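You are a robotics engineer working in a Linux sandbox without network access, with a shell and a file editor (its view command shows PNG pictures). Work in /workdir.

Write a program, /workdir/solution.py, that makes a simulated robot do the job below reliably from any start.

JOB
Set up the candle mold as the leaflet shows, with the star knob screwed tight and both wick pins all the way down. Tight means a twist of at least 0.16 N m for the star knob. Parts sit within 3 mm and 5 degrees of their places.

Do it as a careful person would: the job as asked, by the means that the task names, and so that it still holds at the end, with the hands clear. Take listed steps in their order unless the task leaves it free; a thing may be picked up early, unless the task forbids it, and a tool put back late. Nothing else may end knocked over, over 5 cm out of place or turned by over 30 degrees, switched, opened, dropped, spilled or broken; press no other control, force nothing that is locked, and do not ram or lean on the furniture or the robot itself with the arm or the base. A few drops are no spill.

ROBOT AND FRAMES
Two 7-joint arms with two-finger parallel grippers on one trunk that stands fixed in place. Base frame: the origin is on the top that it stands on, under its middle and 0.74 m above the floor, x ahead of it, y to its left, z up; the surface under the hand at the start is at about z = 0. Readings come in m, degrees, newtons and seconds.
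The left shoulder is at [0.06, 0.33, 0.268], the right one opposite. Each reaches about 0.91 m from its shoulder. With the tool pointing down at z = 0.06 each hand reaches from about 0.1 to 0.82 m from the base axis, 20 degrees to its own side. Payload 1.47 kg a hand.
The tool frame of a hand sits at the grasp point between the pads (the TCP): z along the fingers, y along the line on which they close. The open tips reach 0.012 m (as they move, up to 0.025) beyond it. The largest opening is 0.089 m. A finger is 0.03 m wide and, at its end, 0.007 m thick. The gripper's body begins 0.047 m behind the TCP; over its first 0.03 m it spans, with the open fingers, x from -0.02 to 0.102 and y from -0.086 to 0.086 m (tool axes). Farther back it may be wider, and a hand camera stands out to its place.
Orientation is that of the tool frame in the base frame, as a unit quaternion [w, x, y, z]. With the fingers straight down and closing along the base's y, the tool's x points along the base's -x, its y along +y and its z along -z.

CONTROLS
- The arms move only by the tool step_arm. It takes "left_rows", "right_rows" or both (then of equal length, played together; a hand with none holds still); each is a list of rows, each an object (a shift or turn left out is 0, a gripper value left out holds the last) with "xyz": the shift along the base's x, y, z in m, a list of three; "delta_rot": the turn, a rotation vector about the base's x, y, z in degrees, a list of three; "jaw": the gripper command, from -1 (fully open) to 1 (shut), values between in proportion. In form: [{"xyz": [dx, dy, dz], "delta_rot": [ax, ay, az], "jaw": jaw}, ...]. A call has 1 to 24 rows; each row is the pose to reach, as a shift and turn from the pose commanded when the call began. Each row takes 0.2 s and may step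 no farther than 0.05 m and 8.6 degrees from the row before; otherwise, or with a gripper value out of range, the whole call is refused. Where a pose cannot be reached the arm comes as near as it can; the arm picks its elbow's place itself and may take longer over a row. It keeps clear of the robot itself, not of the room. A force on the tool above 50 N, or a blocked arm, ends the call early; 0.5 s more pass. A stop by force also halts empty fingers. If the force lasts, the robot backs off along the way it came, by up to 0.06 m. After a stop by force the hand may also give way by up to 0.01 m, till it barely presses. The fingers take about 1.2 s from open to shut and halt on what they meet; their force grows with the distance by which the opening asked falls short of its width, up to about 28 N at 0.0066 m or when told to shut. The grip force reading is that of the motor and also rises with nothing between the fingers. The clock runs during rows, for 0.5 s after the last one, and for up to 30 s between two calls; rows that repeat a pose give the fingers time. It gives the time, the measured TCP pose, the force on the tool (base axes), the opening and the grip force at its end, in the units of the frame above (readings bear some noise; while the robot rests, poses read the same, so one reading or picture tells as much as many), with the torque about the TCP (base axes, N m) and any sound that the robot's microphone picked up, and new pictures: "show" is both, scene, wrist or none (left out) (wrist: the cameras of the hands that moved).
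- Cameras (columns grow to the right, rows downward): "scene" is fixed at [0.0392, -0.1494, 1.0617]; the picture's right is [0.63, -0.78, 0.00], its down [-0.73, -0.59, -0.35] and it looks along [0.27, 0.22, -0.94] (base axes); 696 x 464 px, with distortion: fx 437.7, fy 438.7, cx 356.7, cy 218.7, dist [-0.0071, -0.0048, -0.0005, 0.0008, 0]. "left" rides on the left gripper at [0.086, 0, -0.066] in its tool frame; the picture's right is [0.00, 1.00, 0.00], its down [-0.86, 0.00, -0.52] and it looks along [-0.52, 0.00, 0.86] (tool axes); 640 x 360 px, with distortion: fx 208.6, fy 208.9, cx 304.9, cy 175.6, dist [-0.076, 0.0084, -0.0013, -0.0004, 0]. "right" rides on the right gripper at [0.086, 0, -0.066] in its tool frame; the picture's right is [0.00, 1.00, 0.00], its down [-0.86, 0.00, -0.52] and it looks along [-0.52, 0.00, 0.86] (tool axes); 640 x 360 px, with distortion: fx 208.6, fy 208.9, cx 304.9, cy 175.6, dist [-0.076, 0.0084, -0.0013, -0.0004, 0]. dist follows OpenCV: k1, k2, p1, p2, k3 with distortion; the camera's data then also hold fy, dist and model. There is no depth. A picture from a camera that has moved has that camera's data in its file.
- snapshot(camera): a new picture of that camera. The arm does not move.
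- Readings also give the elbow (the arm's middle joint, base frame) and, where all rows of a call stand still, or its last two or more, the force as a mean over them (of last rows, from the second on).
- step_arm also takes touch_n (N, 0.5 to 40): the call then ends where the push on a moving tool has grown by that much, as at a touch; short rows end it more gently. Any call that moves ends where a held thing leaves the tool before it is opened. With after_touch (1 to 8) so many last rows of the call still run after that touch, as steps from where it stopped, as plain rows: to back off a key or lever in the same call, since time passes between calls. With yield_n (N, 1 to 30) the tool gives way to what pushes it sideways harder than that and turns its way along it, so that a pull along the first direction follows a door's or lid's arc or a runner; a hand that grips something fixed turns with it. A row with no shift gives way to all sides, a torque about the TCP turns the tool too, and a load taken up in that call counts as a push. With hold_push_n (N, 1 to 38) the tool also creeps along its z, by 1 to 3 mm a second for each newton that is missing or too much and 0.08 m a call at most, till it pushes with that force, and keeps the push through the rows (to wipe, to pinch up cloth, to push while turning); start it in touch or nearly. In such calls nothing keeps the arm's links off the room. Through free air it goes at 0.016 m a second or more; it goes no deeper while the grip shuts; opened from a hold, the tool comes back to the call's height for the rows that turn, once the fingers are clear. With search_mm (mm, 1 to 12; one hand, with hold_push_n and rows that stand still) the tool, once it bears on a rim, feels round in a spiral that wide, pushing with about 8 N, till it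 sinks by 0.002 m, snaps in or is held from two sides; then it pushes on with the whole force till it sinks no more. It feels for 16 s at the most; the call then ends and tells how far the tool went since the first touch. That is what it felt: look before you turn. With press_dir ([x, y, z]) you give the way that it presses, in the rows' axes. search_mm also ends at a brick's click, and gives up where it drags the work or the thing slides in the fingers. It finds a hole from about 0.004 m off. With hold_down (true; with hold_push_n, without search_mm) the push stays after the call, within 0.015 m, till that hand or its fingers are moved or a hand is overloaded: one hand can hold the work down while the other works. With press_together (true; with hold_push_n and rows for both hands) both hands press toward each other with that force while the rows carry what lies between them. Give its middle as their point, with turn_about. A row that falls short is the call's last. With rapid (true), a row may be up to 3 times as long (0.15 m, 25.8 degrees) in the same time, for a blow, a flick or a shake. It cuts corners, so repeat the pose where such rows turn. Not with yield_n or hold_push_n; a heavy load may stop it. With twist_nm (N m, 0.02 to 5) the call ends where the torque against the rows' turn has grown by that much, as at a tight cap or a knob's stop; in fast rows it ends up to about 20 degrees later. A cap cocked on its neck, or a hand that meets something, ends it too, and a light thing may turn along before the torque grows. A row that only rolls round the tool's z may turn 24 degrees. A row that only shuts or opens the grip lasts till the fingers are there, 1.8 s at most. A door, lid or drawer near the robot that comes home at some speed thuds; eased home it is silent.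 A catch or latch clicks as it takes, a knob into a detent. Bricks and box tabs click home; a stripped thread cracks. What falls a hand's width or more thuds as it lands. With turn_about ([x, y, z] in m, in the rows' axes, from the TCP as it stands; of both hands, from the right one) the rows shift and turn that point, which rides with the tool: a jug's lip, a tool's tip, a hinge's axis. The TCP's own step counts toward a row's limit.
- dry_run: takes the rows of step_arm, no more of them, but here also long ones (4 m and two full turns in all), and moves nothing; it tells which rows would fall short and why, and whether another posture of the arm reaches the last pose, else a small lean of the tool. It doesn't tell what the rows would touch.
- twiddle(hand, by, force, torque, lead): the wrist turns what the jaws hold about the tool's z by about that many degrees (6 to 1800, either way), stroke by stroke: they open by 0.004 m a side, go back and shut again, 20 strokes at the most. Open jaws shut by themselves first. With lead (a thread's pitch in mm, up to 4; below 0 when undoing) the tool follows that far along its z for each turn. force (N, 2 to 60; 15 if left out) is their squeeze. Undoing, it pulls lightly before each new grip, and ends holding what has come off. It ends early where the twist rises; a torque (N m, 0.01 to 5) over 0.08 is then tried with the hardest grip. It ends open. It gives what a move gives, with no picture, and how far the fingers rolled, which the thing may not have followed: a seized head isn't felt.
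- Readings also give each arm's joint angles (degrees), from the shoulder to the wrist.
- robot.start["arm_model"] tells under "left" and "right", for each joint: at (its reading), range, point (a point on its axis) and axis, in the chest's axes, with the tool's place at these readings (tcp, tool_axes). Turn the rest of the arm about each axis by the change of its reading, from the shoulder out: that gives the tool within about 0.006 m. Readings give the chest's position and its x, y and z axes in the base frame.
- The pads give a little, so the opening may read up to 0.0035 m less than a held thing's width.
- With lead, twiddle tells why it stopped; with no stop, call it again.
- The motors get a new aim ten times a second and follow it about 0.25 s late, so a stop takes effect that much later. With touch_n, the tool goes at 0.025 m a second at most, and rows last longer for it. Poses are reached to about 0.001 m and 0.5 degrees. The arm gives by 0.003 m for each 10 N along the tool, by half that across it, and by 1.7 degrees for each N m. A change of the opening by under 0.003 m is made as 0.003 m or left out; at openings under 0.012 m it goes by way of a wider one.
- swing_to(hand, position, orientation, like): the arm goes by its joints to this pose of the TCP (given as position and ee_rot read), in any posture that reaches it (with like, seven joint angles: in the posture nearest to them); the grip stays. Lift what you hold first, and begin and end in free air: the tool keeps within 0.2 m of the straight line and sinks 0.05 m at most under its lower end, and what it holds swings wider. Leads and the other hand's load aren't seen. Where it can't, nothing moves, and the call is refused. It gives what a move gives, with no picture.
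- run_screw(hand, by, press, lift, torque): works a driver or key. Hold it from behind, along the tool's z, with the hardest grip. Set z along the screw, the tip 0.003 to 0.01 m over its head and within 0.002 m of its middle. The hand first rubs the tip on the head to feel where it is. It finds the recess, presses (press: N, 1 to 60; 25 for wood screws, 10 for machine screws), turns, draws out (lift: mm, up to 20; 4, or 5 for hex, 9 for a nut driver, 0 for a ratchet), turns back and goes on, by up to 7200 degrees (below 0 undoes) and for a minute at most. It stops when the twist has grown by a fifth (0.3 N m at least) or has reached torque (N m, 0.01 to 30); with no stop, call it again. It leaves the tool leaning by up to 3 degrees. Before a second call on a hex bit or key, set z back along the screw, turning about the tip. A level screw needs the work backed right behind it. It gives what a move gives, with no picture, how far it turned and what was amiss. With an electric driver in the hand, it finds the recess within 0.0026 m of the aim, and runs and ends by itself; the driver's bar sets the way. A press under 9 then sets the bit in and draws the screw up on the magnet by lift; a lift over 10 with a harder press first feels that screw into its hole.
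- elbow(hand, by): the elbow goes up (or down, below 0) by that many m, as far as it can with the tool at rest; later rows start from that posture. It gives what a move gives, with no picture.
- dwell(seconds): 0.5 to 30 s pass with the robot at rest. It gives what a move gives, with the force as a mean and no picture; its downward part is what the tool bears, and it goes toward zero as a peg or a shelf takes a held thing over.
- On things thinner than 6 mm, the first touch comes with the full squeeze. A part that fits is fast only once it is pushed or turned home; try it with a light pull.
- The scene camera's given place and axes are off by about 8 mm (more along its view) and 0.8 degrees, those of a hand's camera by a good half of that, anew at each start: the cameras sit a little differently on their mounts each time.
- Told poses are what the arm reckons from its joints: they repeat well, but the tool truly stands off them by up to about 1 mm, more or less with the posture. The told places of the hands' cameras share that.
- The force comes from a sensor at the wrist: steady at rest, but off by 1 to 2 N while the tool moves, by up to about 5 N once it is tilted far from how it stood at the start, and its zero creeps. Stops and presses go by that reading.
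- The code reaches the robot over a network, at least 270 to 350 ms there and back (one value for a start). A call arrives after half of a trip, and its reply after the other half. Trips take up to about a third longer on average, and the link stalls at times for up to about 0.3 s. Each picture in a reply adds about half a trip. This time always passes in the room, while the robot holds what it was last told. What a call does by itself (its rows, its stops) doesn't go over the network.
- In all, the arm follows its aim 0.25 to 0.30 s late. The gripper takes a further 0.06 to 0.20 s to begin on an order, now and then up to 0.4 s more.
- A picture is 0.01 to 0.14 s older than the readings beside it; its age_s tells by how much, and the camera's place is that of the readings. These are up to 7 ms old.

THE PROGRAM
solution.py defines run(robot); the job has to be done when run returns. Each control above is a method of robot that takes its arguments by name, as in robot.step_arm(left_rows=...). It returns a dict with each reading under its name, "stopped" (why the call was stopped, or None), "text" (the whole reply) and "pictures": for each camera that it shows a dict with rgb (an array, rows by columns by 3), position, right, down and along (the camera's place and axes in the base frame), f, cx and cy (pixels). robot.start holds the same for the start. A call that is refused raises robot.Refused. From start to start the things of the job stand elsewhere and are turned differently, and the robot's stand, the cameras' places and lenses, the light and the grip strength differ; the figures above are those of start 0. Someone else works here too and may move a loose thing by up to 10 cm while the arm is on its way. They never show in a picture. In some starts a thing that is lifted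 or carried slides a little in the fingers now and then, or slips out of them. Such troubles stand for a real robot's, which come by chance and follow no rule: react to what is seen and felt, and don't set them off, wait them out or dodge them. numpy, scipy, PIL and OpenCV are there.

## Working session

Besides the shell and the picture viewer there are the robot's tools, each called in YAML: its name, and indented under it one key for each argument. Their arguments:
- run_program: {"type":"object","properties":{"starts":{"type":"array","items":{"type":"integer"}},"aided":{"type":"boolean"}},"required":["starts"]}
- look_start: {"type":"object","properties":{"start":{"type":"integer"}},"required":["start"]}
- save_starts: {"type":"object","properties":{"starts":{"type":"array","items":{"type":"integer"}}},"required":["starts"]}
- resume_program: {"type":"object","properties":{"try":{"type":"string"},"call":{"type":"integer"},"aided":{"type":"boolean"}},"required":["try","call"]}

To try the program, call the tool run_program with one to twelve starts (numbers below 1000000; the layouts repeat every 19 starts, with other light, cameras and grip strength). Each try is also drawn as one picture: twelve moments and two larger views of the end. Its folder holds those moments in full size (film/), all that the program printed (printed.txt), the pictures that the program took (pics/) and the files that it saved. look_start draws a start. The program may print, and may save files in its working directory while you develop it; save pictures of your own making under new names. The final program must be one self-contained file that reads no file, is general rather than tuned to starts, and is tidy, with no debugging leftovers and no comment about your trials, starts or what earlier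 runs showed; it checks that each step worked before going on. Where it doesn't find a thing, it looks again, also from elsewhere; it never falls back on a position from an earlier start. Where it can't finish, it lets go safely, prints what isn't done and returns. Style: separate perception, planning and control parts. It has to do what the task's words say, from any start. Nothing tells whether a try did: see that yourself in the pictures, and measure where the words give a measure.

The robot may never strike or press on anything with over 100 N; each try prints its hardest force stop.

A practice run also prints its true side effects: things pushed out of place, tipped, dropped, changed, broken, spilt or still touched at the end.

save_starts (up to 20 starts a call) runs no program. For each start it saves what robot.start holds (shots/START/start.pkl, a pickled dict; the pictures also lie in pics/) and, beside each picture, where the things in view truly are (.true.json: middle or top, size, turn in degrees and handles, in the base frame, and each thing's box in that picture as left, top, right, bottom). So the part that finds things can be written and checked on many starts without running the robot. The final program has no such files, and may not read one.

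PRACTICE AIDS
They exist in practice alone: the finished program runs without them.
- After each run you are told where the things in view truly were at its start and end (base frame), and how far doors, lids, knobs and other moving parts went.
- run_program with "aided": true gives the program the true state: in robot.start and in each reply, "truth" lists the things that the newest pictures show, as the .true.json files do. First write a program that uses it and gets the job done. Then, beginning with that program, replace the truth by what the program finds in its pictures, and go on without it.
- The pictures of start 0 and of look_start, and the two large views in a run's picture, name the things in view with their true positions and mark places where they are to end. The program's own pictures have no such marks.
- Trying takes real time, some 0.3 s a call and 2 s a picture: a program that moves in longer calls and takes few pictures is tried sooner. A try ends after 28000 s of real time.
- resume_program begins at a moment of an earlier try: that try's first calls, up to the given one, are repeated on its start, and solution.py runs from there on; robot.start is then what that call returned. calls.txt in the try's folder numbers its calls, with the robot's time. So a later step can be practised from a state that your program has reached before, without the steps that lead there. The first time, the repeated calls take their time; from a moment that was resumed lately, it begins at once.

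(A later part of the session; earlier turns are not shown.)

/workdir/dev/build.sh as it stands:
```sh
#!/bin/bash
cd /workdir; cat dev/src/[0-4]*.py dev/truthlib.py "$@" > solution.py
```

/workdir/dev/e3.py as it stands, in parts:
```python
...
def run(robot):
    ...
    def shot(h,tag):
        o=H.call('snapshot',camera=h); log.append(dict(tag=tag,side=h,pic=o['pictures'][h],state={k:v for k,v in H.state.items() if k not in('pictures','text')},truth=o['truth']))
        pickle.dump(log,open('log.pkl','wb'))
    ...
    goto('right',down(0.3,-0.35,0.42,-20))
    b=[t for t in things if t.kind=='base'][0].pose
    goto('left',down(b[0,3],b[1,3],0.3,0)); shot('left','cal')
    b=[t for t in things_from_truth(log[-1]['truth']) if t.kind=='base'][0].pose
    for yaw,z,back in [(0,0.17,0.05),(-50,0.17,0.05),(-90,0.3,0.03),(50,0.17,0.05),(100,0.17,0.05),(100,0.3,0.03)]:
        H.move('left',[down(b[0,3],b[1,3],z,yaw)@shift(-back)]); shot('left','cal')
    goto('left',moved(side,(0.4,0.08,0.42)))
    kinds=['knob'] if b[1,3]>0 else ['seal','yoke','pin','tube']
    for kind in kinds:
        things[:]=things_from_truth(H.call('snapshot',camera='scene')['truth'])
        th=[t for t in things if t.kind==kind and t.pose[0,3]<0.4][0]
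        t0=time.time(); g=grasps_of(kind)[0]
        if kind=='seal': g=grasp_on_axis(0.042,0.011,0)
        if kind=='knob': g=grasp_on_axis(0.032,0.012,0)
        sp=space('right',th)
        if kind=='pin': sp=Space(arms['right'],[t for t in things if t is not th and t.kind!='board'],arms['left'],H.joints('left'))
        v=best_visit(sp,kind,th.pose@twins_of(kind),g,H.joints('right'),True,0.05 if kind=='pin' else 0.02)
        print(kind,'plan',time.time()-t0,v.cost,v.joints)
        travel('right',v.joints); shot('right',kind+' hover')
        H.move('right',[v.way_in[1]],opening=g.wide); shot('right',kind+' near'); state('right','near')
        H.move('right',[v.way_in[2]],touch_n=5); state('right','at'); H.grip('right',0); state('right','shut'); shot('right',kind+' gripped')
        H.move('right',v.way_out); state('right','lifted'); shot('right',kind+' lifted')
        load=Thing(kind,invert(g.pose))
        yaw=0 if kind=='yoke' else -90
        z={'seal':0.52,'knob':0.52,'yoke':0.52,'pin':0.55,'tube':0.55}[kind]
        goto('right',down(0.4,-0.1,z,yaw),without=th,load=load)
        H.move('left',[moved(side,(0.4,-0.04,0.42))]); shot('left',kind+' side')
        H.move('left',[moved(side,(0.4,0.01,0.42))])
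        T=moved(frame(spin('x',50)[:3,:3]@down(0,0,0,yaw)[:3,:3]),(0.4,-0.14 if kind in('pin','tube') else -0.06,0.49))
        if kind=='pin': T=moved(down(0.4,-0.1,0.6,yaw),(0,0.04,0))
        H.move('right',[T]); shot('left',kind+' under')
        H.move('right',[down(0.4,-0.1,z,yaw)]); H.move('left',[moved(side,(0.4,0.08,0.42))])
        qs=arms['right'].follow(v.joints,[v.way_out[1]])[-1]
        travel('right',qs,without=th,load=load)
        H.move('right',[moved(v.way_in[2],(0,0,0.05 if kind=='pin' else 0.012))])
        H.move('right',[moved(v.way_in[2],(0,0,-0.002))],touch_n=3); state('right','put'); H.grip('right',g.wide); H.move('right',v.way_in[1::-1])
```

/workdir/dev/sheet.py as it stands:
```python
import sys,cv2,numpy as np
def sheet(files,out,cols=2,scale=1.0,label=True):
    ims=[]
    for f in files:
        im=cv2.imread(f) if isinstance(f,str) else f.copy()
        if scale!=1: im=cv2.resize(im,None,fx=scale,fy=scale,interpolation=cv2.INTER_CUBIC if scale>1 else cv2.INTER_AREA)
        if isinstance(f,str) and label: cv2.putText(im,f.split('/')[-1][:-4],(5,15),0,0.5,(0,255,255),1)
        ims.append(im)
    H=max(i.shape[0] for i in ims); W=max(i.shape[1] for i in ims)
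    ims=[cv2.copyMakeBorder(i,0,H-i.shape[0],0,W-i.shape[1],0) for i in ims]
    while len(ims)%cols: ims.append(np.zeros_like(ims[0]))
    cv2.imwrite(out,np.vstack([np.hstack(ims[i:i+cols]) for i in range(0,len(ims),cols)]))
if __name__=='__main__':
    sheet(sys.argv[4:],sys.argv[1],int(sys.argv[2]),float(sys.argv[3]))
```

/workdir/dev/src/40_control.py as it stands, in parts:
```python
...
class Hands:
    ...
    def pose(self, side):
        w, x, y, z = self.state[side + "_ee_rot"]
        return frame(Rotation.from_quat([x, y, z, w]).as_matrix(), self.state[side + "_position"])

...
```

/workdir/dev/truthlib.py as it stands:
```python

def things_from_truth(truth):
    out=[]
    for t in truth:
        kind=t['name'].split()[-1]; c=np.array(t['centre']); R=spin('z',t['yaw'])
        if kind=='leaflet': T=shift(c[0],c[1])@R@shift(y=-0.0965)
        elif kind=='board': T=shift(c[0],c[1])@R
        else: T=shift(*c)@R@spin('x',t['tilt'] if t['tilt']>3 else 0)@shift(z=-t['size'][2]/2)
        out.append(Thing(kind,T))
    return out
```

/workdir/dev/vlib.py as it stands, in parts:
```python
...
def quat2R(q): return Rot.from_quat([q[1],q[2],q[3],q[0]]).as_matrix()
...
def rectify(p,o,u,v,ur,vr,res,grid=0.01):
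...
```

```bash
cd /workdir; sed -i "/if kind=='pin': T=moved/d" dev/e3.py; sed -i "s/(0.4,-0.14 if kind in('pin','tube') else -0.06,0.49))/(0.4,{'pin':-0.12,'tube':-0.1}.get(kind,-0.06),{'pin':0.53,'tube':0.51}.get(kind,0.49)))/" dev/e3.py; dev/build.sh dev/e3.py; python3 dev/mock0.py 9 | grep -v '^swing' | tail -22
```

```text
put 0.0 [0.317, -0.095, 0.0417] [0. 0. 0.] 0.0889 0.0 None
yoke plan 0.02911520004272461 1.4299554907532919 [ 51.07215367  -5.58276183   8.08219542 132.25109421   0.97769984
  53.28055909  58.53191644]
near 0.0 [0.275, 0.032, 0.078] [0. 0. 0.] 0.0889 0.0 None
at 0.0 [0.275, 0.032, 0.038] [0. 0. 0.] 0.0889 0.0 None
shut 0.0 [0.275, 0.032, 0.038] [0. 0. 0.] 0.0889 0.0 None
lifted 0.0 [0.275, 0.032, 0.175] [0. 0. 0.] 0.0889 0.0 None
put 0.0 [0.275, 0.032, 0.036] [0. 0. 0.] 0.0889 0.0 None
pin plan 0.026558399200439453 0.09171227315898389 [ 4.96795513e+01 -1.09797793e+01 -1.93986790e-01  1.35224832e+02
 -4.46957059e-02  5.57548938e+01  4.95142673e+01]
near 0.0 [0.319, -0.027, 0.1749] [0. 0. 0.] 0.0889 0.0 None
at 0.0 [0.319, -0.027, 0.135] [0. 0. 0.] 0.0889 0.0 None
shut 0.0 [0.319, -0.027, 0.135] [0. 0. 0.] 0.0889 0.0 None
lifted 0.0 [0.319, -0.027, 0.269] [0. 0. 0.] 0.0889 0.0 None
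put 0.0 [0.319, -0.027, 0.133] [0. 0. 0.] 0.0889 0.0 None
tube plan 0.02935051918029785 0.19803856123861704 [ 53.61446524 -21.64390199   6.20631498 147.3661645    2.81815343
  54.19542284  21.73670576]
near 0.0 [0.23, -0.035, 0.1273] [0. 0. 0.] 0.0889 0.0 None
at 0.0 [0.23, -0.035, 0.0872] [0. 0. 0.] 0.0889 0.0 None
shut 0.0 [0.23, -0.035, 0.0872] [0. 0. 0.] 0.0889 0.0 None
lifted 0.0 [0.23, -0.035, 0.2228] [0. 0. 0.] 0.0889 0.0 None
put 0.0 [0.23, -0.035, 0.0853] [0. 0. 0.] 0.0889 0.0 None
```

```bash
cd /workdir; python3 - <<'EOF'
s=open('dev/e3.py').read()
s=s.replace("""    for kind in kinds:
""","""    while kinds:
        kind=kinds[0]
""")
s=s.replace("""shot('right',kind+' hover')
""","""shot('right',kind+' hover')
        if min(np.linalg.norm(t.pose[:3,3]-th.pose[:3,3]) for t in things_from_truth(log[-1]['truth']) if t.kind==kind)>0.003: print('moved'); continue
        kinds.pop(0)
""")
open('dev/e3.py','w').write(s)
EOF
dev/build.sh dev/e3.py; python3 dev/mock0.py 9 | tail -1
```

```text
put 0.0 [0.23, -0.035, 0.0853] [0. 0. 0.] 0.0889 0.0 None
```

run_program:
  starts: [9,20]
  aided: true

```text
start 9: the program ran to its end; ended at 190 s after 115 calls; force stops 0; side effects: none; picture: runs/006_start9/film.png
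truly, at the start (base frame, m): mold base middle [0.488, -0.04, 0.062], turned -27.0 degrees; mold seal middle [0.317, -0.095, 0.018], turned 0.0 degrees; mold tube middle [0.23, -0.035, 0.052], turned 0.0 degrees; wick pin middle [0.319, -0.027, 0.07], turned 0.0 degrees; mold seal middle [0.683, -0.095, 0.018], turned 0.0 degrees; mold tube middle [0.805, 0.018, 0.052], turned -86.0 degrees; wick pin middle [0.681, -0.027, 0.07], turned 0.0 degrees; mold yoke middle [0.275, 0.032, 0.018], turned 0.0 degrees; star knob middle [0.725, 0.028, 0.021], turned 0.0 degrees; candle mold leaflet middle [0.549, 0.199, 0.133], turned -9.0 degrees; yoke board middle [0.275, -0.04, 0.025], turned 0.0 degrees
truly, at the end (base frame, m): mold base middle [0.488, -0.04, 0.062], turned -27.0 degrees; mold seal middle [0.318, -0.094, 0.018], turned -1.0 degrees; mold tube middle [0.23, -0.036, 0.052], turned 0.0 degrees; wick pin middle [0.319, -0.027, 0.07], turned 0.0 degrees; mold seal middle [0.683, -0.095, 0.018], turned 0.0 degrees; mold tube middle [0.805, 0.018, 0.052], turned -86.0 degrees; wick pin middle [0.681, -0.027, 0.07], turned 0.0 degrees; mold yoke middle [0.275, 0.032, 0.018], turned 0.0 degrees; star knob middle [0.725, 0.028, 0.021], turned 0.0 degrees; yoke board middle [0.275, -0.04, 0.025], turned 0.0 degrees; candle mold leaflet middle [0.549, 0.199, 0.133], turned -9.0 degrees
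; the commanded pose now lies on the row's line, as far along as the tool got
pin plan 0.031177282333374023 0.10248597919629798 [ 36.05774621 -11.27037349  12.92328908 135.20855765   3.02861568
  55.82060948  47.03743805]
swing right [46.9, -30.5, 10.8, 143.5, 5.9, 66.6, 53.8] [46.2, -30.6, 11.4, 143.5, 6.2, 66.5, 53.5] 111.8
swing right [36.1, -11.3, 12.9, 135.2, 3.0, 55.8, 47.0] [35.8, -11.0, 13.1, 135.0, 3.0, 55.9, 46.8] 113.4
near 115.6 [0.3183, -0.0276, 0.1755] [0.1 0.8 0.3] 0.0324 0.0 None
at 118.9 [0.319, -0.027, 0.1346] [0.3 0.5 0.1] 0.0324 0.1 None
shut 120.6 [0.3191, -0.027, 0.1349] [0.1 0.5 0.3] 0.014 28.3 None
lifted 123.2 [0.3187, -0.0268, 0.2684] [ 0.3  0.5 -0.3] 0.014 28.3 None
swing right [41.5, -10.0, 0.0, 95.0, 0.0, 95.0, 85.6] [39.2, -9.9, 1.9, 94.8, 0.5, 95.2, 85.0] 126.0
swing right [29.3, 5.5, 5.6, 53.6, -0.6, 120.9, 124.5] [34.0, 5.4, 0.2, 53.9, -0.2, 120.7, 124.1] 128.0
swing right [41.6, -10.0, 0.0, 95.0, 0.0, 95.0, 85.6] [38.2, -10.0, 3.0, 95.1, 0.4, 95.0, 85.2] 140.7
swing right [36.0, -15.4, 12.2, 125.7, 3.4, 69.4, 46.5] [34.9, -15.7, 13.1, 126.0, 3.7, 69.2, 46.2] 142.6
put 147.4 [0.3195, -0.0272, 0.1348] [0.7 0.9 0.7] 0.014 27.9 stopped in row 2 (right hand): the force on the tool changed by as much as was asked; the commanded pose now lies on the row's line, as far along as the tool got
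tube plan 0.04642534255981445 0.1883718945719504 [ 53.61446524 -21.64390199   6.20631498 147.3661645    2.81815343
  54.19542284  21.73670576]
swing right [53.6, -21.6, 6.2, 147.4, 2.8, 54.2, 21.7] [52.1, -21.7, 7.6, 147.4, 3.5, 54.2, 21.1] 153.0
near 154.8 [0.2295, -0.0349, 0.1274] [0.8 0.7 0.1] 0.067 0.1 None
at 158.1 [0.2303, -0.0348, 0.0869] [ 0.6  0.8 -0.4] 0.067 0.0 None
shut 160.3 [0.2303, -0.0349, 0.0869] [ 0.7  0.8 -0.2] 0.0482 26.6 None
lifted 162.7 [0.2297, -0.035, 0.223] [ 0.6  0.8 -0.7] 0.0482 26.8 None
swing right [53.0, -35.0, 0.0, 120.0, 0.0, 95.0, 46.4] [51.7, -34.9, 0.8, 119.9, 0.5, 95.1, 45.8] 165.2
swing right [29.3, 5.5, 5.6, 53.6, -0.6, 120.9, 124.5] [31.1, 5.9, 3.4, 53.0, -0.4, 121.2, 124.4] 167.9
swing right [53.3, -35.0, 0.0, 120.0, 0.0, 95.0, 47.3] [55.5, -35.3, -1.4, 120.3, -0.7, 94.8, 48.4] 180.7
swing right [53.6, -25.1, 5.8, 141.9, 2.8, 63.1, 21.6] [52.1, -25.0, 7.1, 141.7, 3.5, 63.3, 21.0] 182.7
put 186.2 [0.2295, -0.035, 0.087] [0.5 0.6 0.5] 0.0482 26.6 stopped in row 1 (right hand): the force on the tool changed by as much as was asked; the commanded pose now lies on the row's line, as far along as the tool got

start 20: the program ran to its end; ended at 73 s after 41 calls; force stops 0; side effects: none; picture: runs/006_start20/film.png
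truly, at the start (base frame, m): mold base middle [0.509, 0.045, 0.062], turned -179.0 degrees; mold seal middle [0.683, 0.095, 0.018], turned 180.0 degrees; mold tube middle [0.77, 0.035, 0.052], turned 180.0 degrees; wick pin middle [0.681, 0.027, 0.07], turned 180.0 degrees; mold seal middle [0.31, 0.101, 0.018], turned 179.0 degrees; mold tube middle [0.211, 0.101, 0.052], turned 158.0 degrees; wick pin middle [0.311, 0.033, 0.07], turned 179.0 degrees; mold yoke middle [0.725, -0.032, 0.018], turned 180.0 degrees; star knob middle [0.213, -0.003, 0.021], turned -21.0 degrees; candle mold leaflet middle [0.596, -0.202, 0.133], turned 171.0 degrees; star knob board middle [0.267, 0.047, 0.025], turned 179.0 degrees
truly, at the end (base frame, m): mold base middle [0.509, 0.045, 0.062], turned -179.0 degrees; mold seal middle [0.683, 0.095, 0.018], turned 180.0 degrees; mold tube middle [0.77, 0.035, 0.052], turned 180.0 degrees; wick pin middle [0.681, 0.027, 0.07], turned 180.0 degrees; mold seal middle [0.31, 0.101, 0.018], turned 179.0 degrees; mold tube middle [0.211, 0.101, 0.052], turned 158.0 degrees; wick pin middle [0.311, 0.033, 0.07], turned 179.0 degrees; mold yoke middle [0.725, -0.032, 0.018], turned 180.0 degrees; star knob middle [0.213, -0.002, 0.021], turned -21.0 degrees; star knob board middle [0.267, 0.047, 0.025], turned 179.0 degrees; candle mold leaflet middle [0.596, -0.202, 0.133], turned 171.0 degrees
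swing right [-2.4, -41.6, -1.3, 120.0, -0.9, 101.6, 16.5] [-2.1, -41.4, -1.4, 119.9, -0.9, 101.7, 16.6] 4.1
swing left [28.4, 10.4, 4.5, 92.3, -0.8, 77.3, 33.0] [27.6, 10.6, 5.4, 92.1, -1.0, 77.5, 32.9] 9.0
swing left [44.2, -28.6, -35.5, 142.1, 81.5, 71.7, -118.5] [42.9, -28.4, -34.3, 142.2, 82.1, 72.1, -118.4] 33.8
knob plan 0.03713059425354004 1.1507501709138166 [ 81.18895882 -17.86199213 -15.68078647 143.65496885  -5.90202295
  53.72768547 150.72915657]
swing right [81.2, -17.9, -15.7, 143.7, -5.9, 53.7, 150.7] [79.5, -17.7, -14.0, 143.7, -5.2, 53.5, 150.3] 38.3
near 40.4 [0.214, -0.0035, 0.0863] [0.  0.3 0. ] 0.0502 0.1 None
at 43.5 [0.2122, -0.0035, 0.0458] [-0.1  0.   0.1] 0.0502 0.0 None
shut 45.1 [0.2122, -0.0036, 0.046] [-0.3 -0.1  0.2] 0.032 27.3 None
lifted 47.4 [0.2133, -0.0031, 0.1819] [-0.1  0.6 -0.9] 0.032 28.4 None
swing right [80.0, -20.2, -11.4, 104.7, -3.9, 95.1, 149.9] [75.0, -20.0, -7.5, 104.8, -2.8, 94.9, 148.7] 50.2
swing right [74.6, -0.8, -39.9, 67.5, -0.5, 113.0, 124.5] [69.3, -0.5, -34.9, 67.3, -0.3, 113.2, 124.1] 52.0
swing right [82.1, -20.4, -12.9, 104.7, -4.5, 95.2, 150.6] [79.5, -20.4, -10.9, 104.9, -3.8, 95.0, 149.9] 64.6
swing right [81.2, -18.5, -15.6, 143.0, -5.9, 55.0, 150.8] [79.3, -18.1, -13.8, 142.9, -5.2, 55.0, 150.2] 66.7
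put 70.1 [0.2127, -0.0031, 0.0495] [-0.3 -0.2  0.4] 0.032 27.7 stopped in row 1 (right hand): the force on the tool changed by as much as was asked; the commanded pose now lies on the row's line, as far along as the tool got
```

```bash
cd /workdir; ls runs; cat runs/*start9/printed.txt | cut -c1-200;  cat runs/*start20/printed.txt | cut -c1-200; ls -l --time-style=full-iso runs/*start9/{solution.py,log.pkl} runs/*start20/{solution.py,log.pkl}
```

```text
002_start13
004_start0
005_start1
006_start20
006_start9
swing right [-2.4, -41.6, -1.3, 119.9, -0.9, 101.6, 16.5] [-2.0, -41.7, -1.3, 120.1, -1.1, 101.5, 16.8] 4.4
swing left [36.2, 17.7, 5.8, 82.5, -1.8, 79.8, 42.0] [37.7, 17.8, 3.8, 82.6, -1.2, 79.9, 41.7] 9.3
swing left [44.0, -28.5, -35.3, 142.1, 81.6, 71.8, -118.5] [44.1, -28.8, -35.2, 142.1, 81.4, 71.4, -118.2] 34.6
seal plan 0.03976893424987793 0.5063895604661085 [ 23.90858399 -20.85958114  17.83707519 145.9020143    7.72037408
  54.28325557  84.11895812]
swing right [23.9, -20.9, 17.8, 145.9, 7.7, 54.3, 84.1] [23.1, -20.8, 18.6, 145.8, 8.2, 54.4, 83.9] 37.7
near 39.8 [0.3171, -0.0947, 0.0834] [ 0.   0.4 -0.4] 0.0601 0.1 None
at 42.9 [0.3169, -0.0947, 0.0442] [0.2 0.3 0. ] 0.0601 0.1 None
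shut 45.1 [0.3167, -0.0948, 0.0444] [0.4 0.4 0. ] 0.0382 25.6 None
lifted 47.6 [0.3173, -0.0957, 0.179] [ 0.1  0.2 -0.6] 0.0382 25.3 None
swing right [75.4, -0.8, -40.7, 67.5, -0.5, 113.1, 124.5] [69.4, -0.8, -34.8, 67.7, -0.4, 112.8, 124.5] 51.0
swing right [23.9, -21.3, 17.7, 145.4, 7.7, 55.2, 84.1] [23.3, -21.5, 18.2, 145.7, 8.1, 54.9, 83.8] 64.0
put 67.5 [0.3174, -0.0945, 0.0444] [0.  0.3 0.9] 0.0382 24.7 stopped in row 1 (right hand): the force on the tool changed by as much as was asked; the commanded pose now lies on the row's line, as far
yoke plan 0.036187171936035156 1.4319554907532919 [ 51.07215367  -5.58276183   8.08219542 132.25109421   0.97769984
  53.28055909  58.53191644]
swing right [51.1, -5.6, 8.1, 132.3, 1.0, 53.3, 58.5] [48.8, -5.3, 10.5, 132.0, 0.9, 53.5, 58.7] 73.7
near 75.8 [0.2754, 0.0305, 0.0782] [0.2 0.7 0. ] 0.0382 0.0 None
at 79.0 [0.2753, 0.0325, 0.0385] [0.  0.3 0. ] 0.0382 0.0 None
shut 80.7 [0.2751, 0.0325, 0.0383] [-0.2  0.3 -0.1] 0.0202 27.7 None
lifted 83.0 [0.2747, 0.0321, 0.1753] [ 0.6  0.4 -1.1] 0.0202 28.2 None
swing right [48.0, -31.3, 8.7, 131.0, 4.5, 80.1, 54.6] [46.7, -31.3, 9.6, 130.9, 5.0, 80.2, 54.1] 85.4
swing right [75.4, -0.8, -40.7, 67.5, -0.5, 113.1, 34.5] [67.8, -0.4, -33.4, 67.2, -0.4, 113.3, 34.3] 87.9
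swing right [51.1, -27.7, 5.6, 112.0, 2.6, 95.6, 56.3] [49.1, -27.8, 7.0, 112.1, 3.1, 95.6, 55.5] 100.5
swing right [51.1, -5.6, 8.1, 132.3, 1.0, 53.3, 58.5] [47.1, -5.6, 12.1, 132.4, 1.4, 53.2, 58.3] 102.4
put 106.1 [0.2749, 0.0313, 0.0387] [ 0.3  0.3 -1.3] 0.0202 28.2 stopped in row 1 (right hand): the force on the tool changed by as much as was asked; the commanded pose now lies on the row's line, as 
pin plan 0.031177282333374023 0.10248597919629798 [ 36.05774621 -11.27037349  12.92328908 135.20855765   3.02861568
  55.82060948  47.03743805]
swing right [46.9, -30.5, 10.8, 143.5, 5.9, 66.6, 53.8] [46.2, -30.6, 11.4, 143.5, 6.2, 66.5, 53.5] 111.8
swing right [36.1, -11.3, 12.9, 135.2, 3.0, 55.8, 47.0] [35.8, -11.0, 13.1, 135.0, 3.0, 55.9, 46.8] 113.4
near 115.6 [0.3183, -0.0276, 0.1755] [0.1 0.8 0.3] 0.0324 0.0 None
at 118.9 [0.319, -0.027, 0.1346] [0.3 0.5 0.1] 0.0324 0.1 None
shut 120.6 [0.3191, -0.027, 0.1349] [0.1 0.5 0.3] 0.014 28.3 None
lifted 123.2 [0.3187, -0.0268, 0.2684] [ 0.3  0.5 -0.3] 0.014 28.3 None
swing right [41.5, -10.0, 0.0, 95.0, 0.0, 95.0, 85.6] [39.2, -9.9, 1.9, 94.8, 0.5, 95.2, 85.0] 126.0
swing right [29.3, 5.5, 5.6, 53.6, -0.6, 120.9, 124.5] [34.0, 5.4, 0.2, 53.9, -0.2, 120.7, 124.1] 128.0
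swing right [41.6, -10.0, 0.0, 95.0, 0.0, 95.0, 85.6] [38.2, -10.0, 3.0, 95.1, 0.4, 95.0, 85.2] 140.7
swing right [36.0, -15.4, 12.2, 125.7, 3.4, 69.4, 46.5] [34.9, -15.7, 13.1, 126.0, 3.7, 69.2, 46.2] 142.6
put 147.4 [0.3195, -0.0272, 0.1348] [0.7 0.9 0.7] 0.014 27.9 stopped in row 2 (right hand): the force on the tool changed by as much as was asked; the commanded pose now lies on the row's line, as far
tube plan 0.04642534255981445 0.1883718945719504 [ 53.61446524 -21.64390199   6.20631498 147.3661645    2.81815343
  54.19542284  21.73670576]
swing right [53.6, -21.6, 6.2, 147.4, 2.8, 54.2, 21.7] [52.1, -21.7, 7.6, 147.4, 3.5, 54.2, 21.1] 153.0
near 154.8 [0.2295, -0.0349, 0.1274] [0.8 0.7 0.1] 0.067 0.1 None
at 158.1 [0.2303, -0.0348, 0.0869] [ 0.6  0.8 -0.4] 0.067 0.0 None
shut 160.3 [0.2303, -0.0349, 0.0869] [ 0.7  0.8 -0.2] 0.0482 26.6 None
lifted 162.7 [0.2297, -0.035, 0.223] [ 0.6  0.8 -0.7] 0.0482 26.8 None
swing right [53.0, -35.0, 0.0, 120.0, 0.0, 95.0, 46.4] [51.7, -34.9, 0.8, 119.9, 0.5, 95.1, 45.8] 165.2
swing right [29.3, 5.5, 5.6, 53.6, -0.6, 120.9, 124.5] [31.1, 5.9, 3.4, 53.0, -0.4, 121.2, 124.4] 167.9
swing right [53.3, -35.0, 0.0, 120.0, 0.0, 95.0, 47.3] [55.5, -35.3, -1.4, 120.3, -0.7, 94.8, 48.4] 180.7
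swing right [53.6, -25.1, 5.8, 141.9, 2.8, 63.1, 21.6] [52.1, -25.0, 7.1, 141.7, 3.5, 63.3, 21.0] 182.7
put 186.2 [0.2295, -0.035, 0.087] [0.5 0.6 0.5] 0.0482 26.6 stopped in row 1 (right hand): the force on the tool changed by as much as was asked; the commanded pose now lies on the row's line, as far 
swing right [-2.4, -41.6, -1.3, 120.0, -0.9, 101.6, 16.5] [-2.1, -41.4, -1.4, 119.9, -0.9, 101.7, 16.6] 4.1
swing left [28.4, 10.4, 4.5, 92.3, -0.8, 77.3, 33.0] [27.6, 10.6, 5.4, 92.1, -1.0, 77.5, 32.9] 9.0
swing left [44.2, -28.6, -35.5, 142.1, 81.5, 71.7, -118.5] [42.9, -28.4, -34.3, 142.2, 82.1, 72.1, -118.4] 33.8
knob plan 0.03713059425354004 1.1507501709138166 [ 81.18895882 -17.86199213 -15.68078647 143.65496885  -5.90202295
  53.72768547 150.72915657]
swing right [81.2, -17.9, -15.7, 143.7, -5.9, 53.7, 150.7] [79.5, -17.7, -14.0, 143.7, -5.2, 53.5, 150.3] 38.3
near 40.4 [0.214, -0.0035, 0.0863] [0.  0.3 0. ] 0.0502 0.1 None
at 43.5 [0.2122, -0.0035, 0.0458] [-0.1  0.   0.1] 0.0502 0.0 None
shut 45.1 [0.2122, -0.0036, 0.046] [-0.3 -0.1  0.2] 0.032 27.3 None
lifted 47.4 [0.2133, -0.0031, 0.1819] [-0.1  0.6 -0.9] 0.032 28.4 None
swing right [80.0, -20.2, -11.4, 104.7, -3.9, 95.1, 149.9] [75.0, -20.0, -7.5, 104.8, -2.8, 94.9, 148.7] 50.2
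swing right [74.6, -0.8, -39.9, 67.5, -0.5, 113.0, 124.5] [69.3, -0.5, -34.9, 67.3, -0.3, 113.2, 124.1] 52.0
swing right [82.1, -20.4, -12.9, 104.7, -4.5, 95.2, 150.6] [79.5, -20.4, -10.9, 104.9, -3.8, 95.0, 149.9] 64.6
swing right [81.2, -18.5, -15.6, 143.0, -5.9, 55.0, 150.8] [79.3, -18.1, -13.8, 142.9, -5.2, 55.0, 150.2] 66.7
put 70.1 [0.2127, -0.0031, 0.0495] [-0.3 -0.2  0.4] 0.032 27.7 stopped in row 1 (right hand): the force on the tool changed by as much as was asked; the commanded pose now lies on the row's line, as f
-rw-r--r-- 1 agent agent  9048637 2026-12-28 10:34:05.888643399 +0000 runs/006_start20/log.pkl
-rw-r--r-- 1 agent agent    32563 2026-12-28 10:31:08.161045529 +0000 runs/006_start20/solution.py
-rw-r--r-- 1 agent agent 21577718 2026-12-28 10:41:35.768623195 +0000 runs/006_start9/log.pkl
-rw-r--r-- 1 agent agent    32563 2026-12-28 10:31:11.347201171 +0000 runs/006_start9/solution.py
```

```bash
cd /workdir; python3 - <<'EOF'
exec(open('/workdir/dev/vlib.py').read())
L=pickle.load(open('runs/006_start9/log.pkl','rb'))+pickle.load(open('runs/006_start20/log.pkl','rb'))
ims=[]
for k in ['seal','yoke','knob','pin','tube']:
    for t in ['side','under']:
        o=[o for o in L if o['tag']==k+' '+t][0]; im=o['pic']['rgb'][:,:,::-1]
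        if k in('yoke',): ims.append(cv2.resize(im[0:200,105:505],None,fx=1.9,fy=1.9,interpolation=cv2.INTER_CUBIC))
        elif k in('pin','tube'): ims.append(cv2.resize(im[0:280,105:505],None,fx=1.35,fy=1.35,interpolation=cv2.INTER_CUBIC))
        else: ims.append(cv2.resize(im[40:160,185:425],None,fx=3.15,fy=3.15,interpolation=cv2.INTER_CUBIC))
sheet(ims,'pics/a.png',2)
ims=[]
for k in ['seal','yoke','knob','pin','tube']:
    for t in ['near','lifted']:
        o=[o for o in L if o['tag']==k+' '+t][0]; ims.append(o['pic']['rgb'][:,:,::-1])
sheet(ims,'pics/b.png',2)
EOF
```

```text
(no output)
```

View /workdir/pics/a.png

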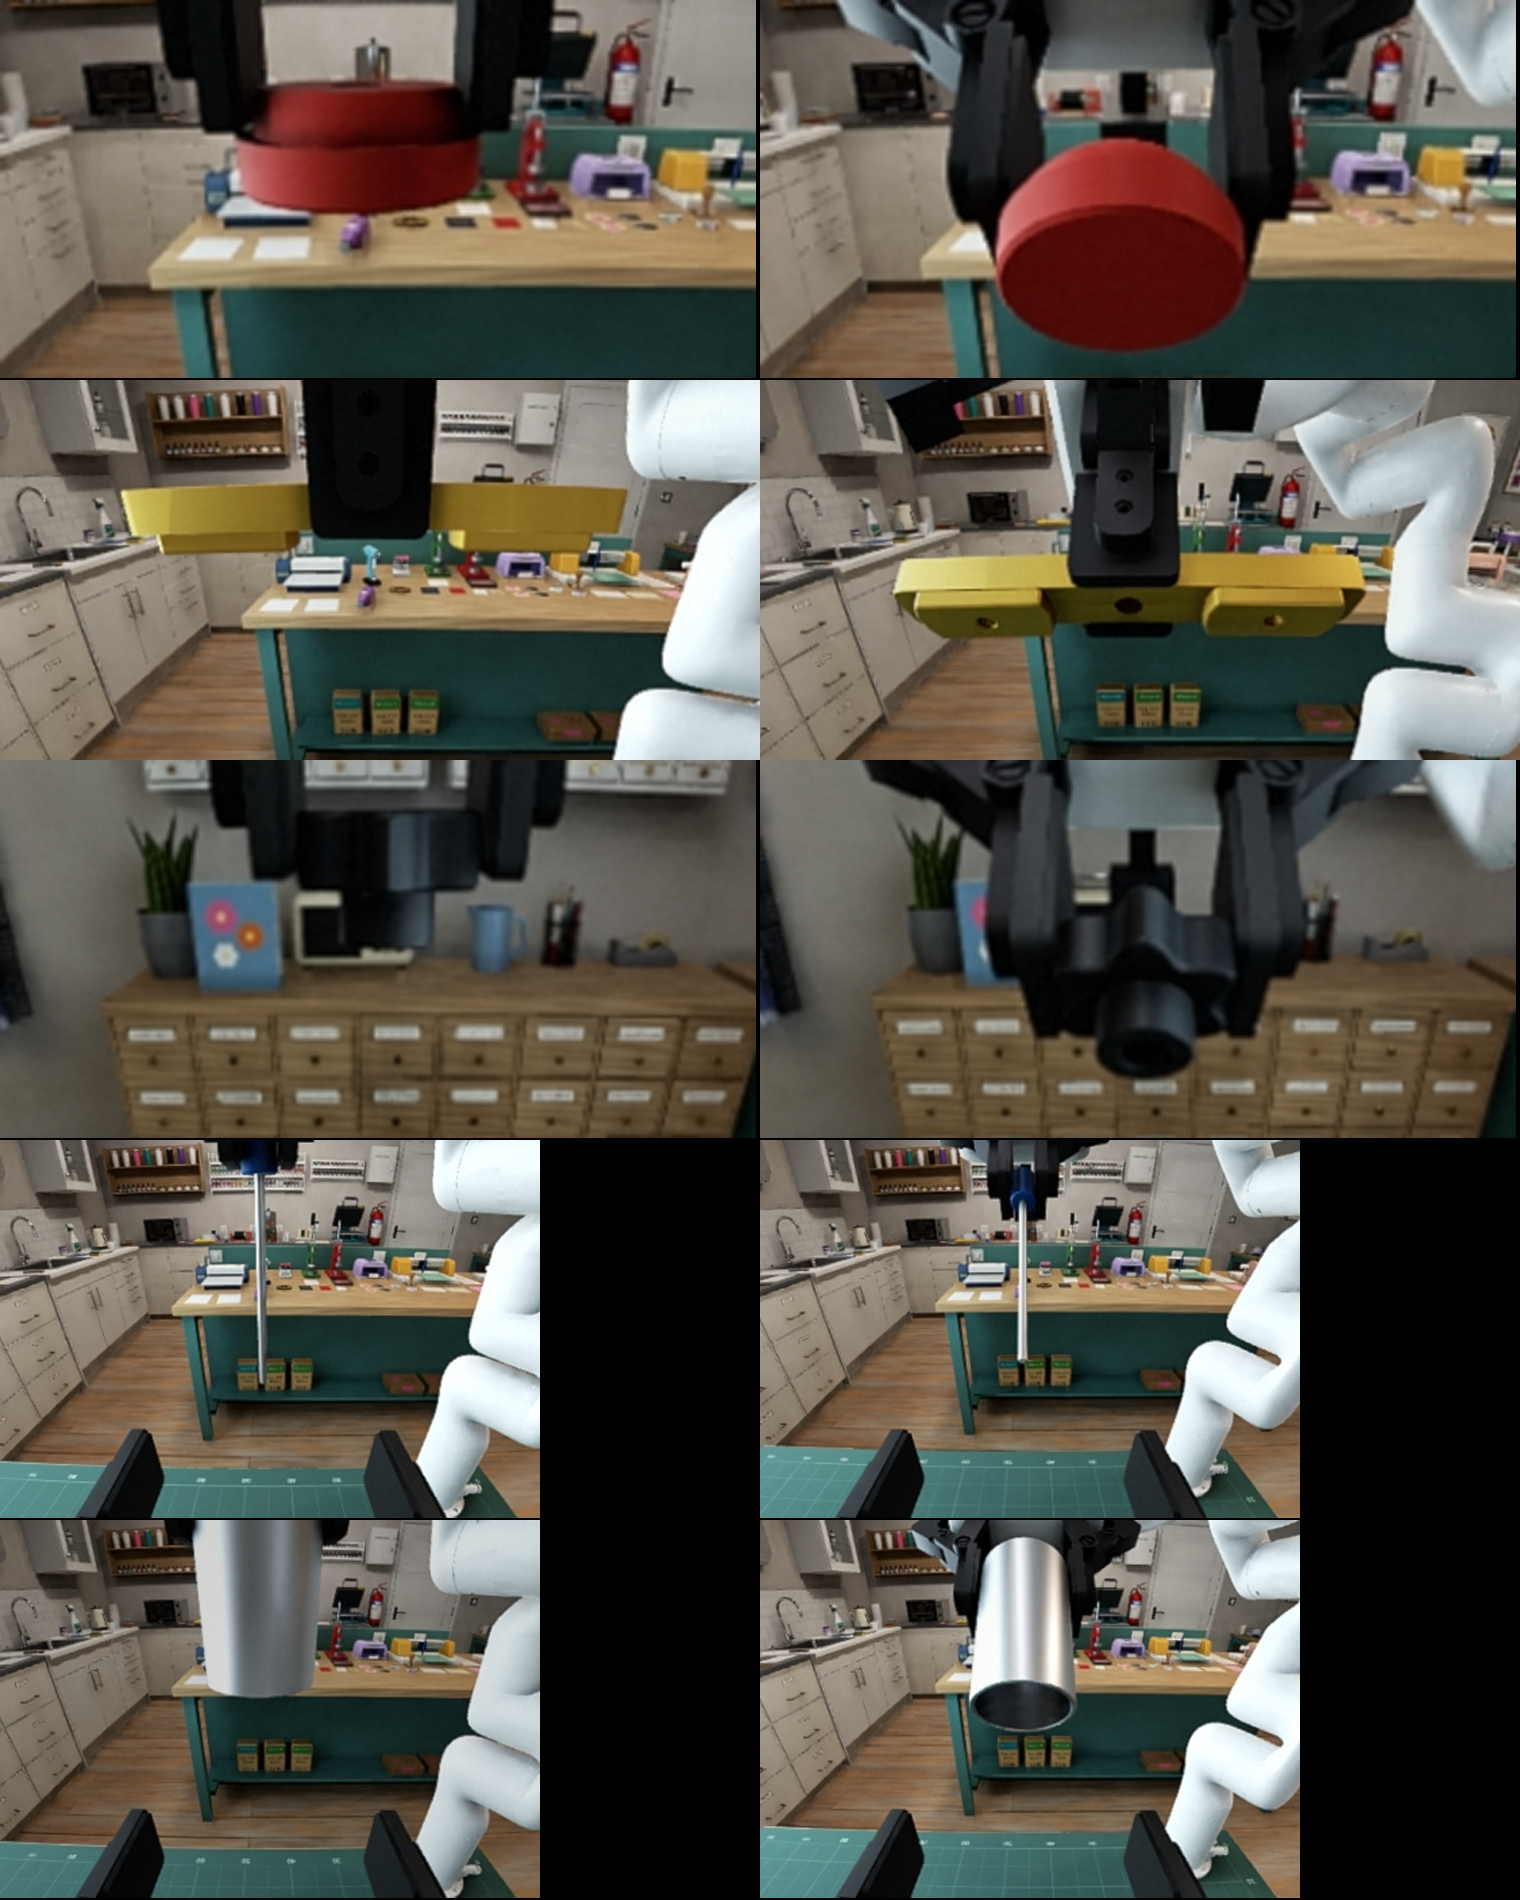

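View /workdir/pics/b.png

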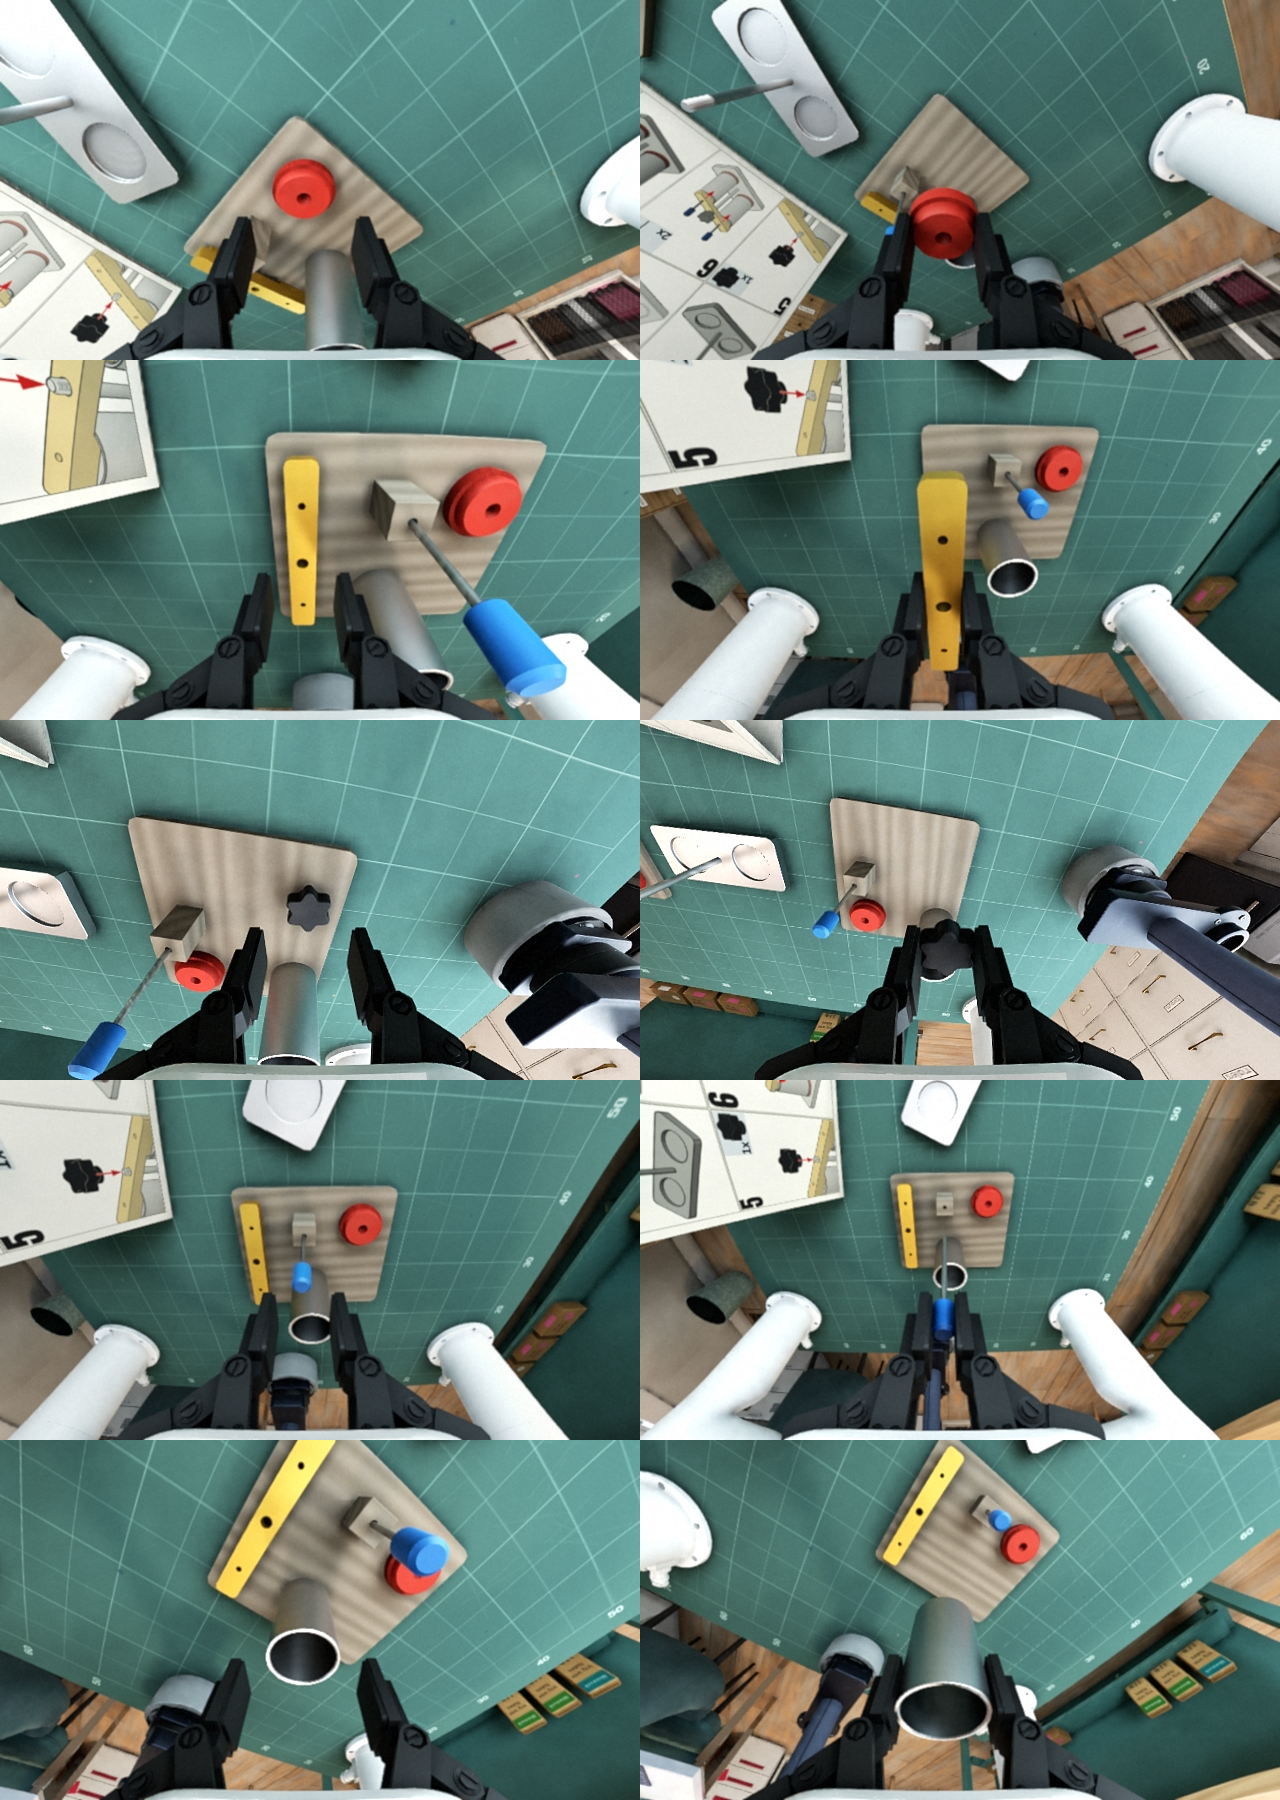

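```bash
cd /workdir; python3 - <<'EOF'
exec(open('/workdir/dev/vlib.py').read())
L=pickle.load(open('runs/006_start9/log.pkl','rb'))+pickle.load(open('runs/006_start20/log.pkl','rb'))
ims=[]
def hand(o,s):
    st=o['state'];return quat2R(st[s+'_ee_rot']),np.array(st[s+'_position'])
for k,ax,ur,vr in [('seal',1,(-.035,.035),(0,.042)),('knob',1,(-.035,.035),(0,.042)),('yoke',0,(0.01,.08),(0,.042)),('pin',1,(-.035,.035),(0.09,.132))]:
    o=[o for o in L if o['tag']==k+' side'][0]; R,t=hand(o,'right')
    ims.append(rectify(o['pic'],t,R[:,ax],R[:,2],ur,vr,0.0001,0.005))
o=[o for o in L if o['tag']=='seal lifted'][0]; ims.append(cv2.resize(o['pic']['rgb'][175:275,230:390,::-1],None,fx=4.2,fy=4.2,interpolation=cv2.INTER_NEAREST))
o=[o for o in L if o['tag']=='knob near'][0]; ims.append(cv2.resize(o['pic']['rgb'][150:250,230:390,::-1],None,fx=4.2,fy=4.2,interpolation=cv2.INTER_NEAREST))
sheet(ims,'pics/a.png',2)
EOF
```

```text
(no output)
```

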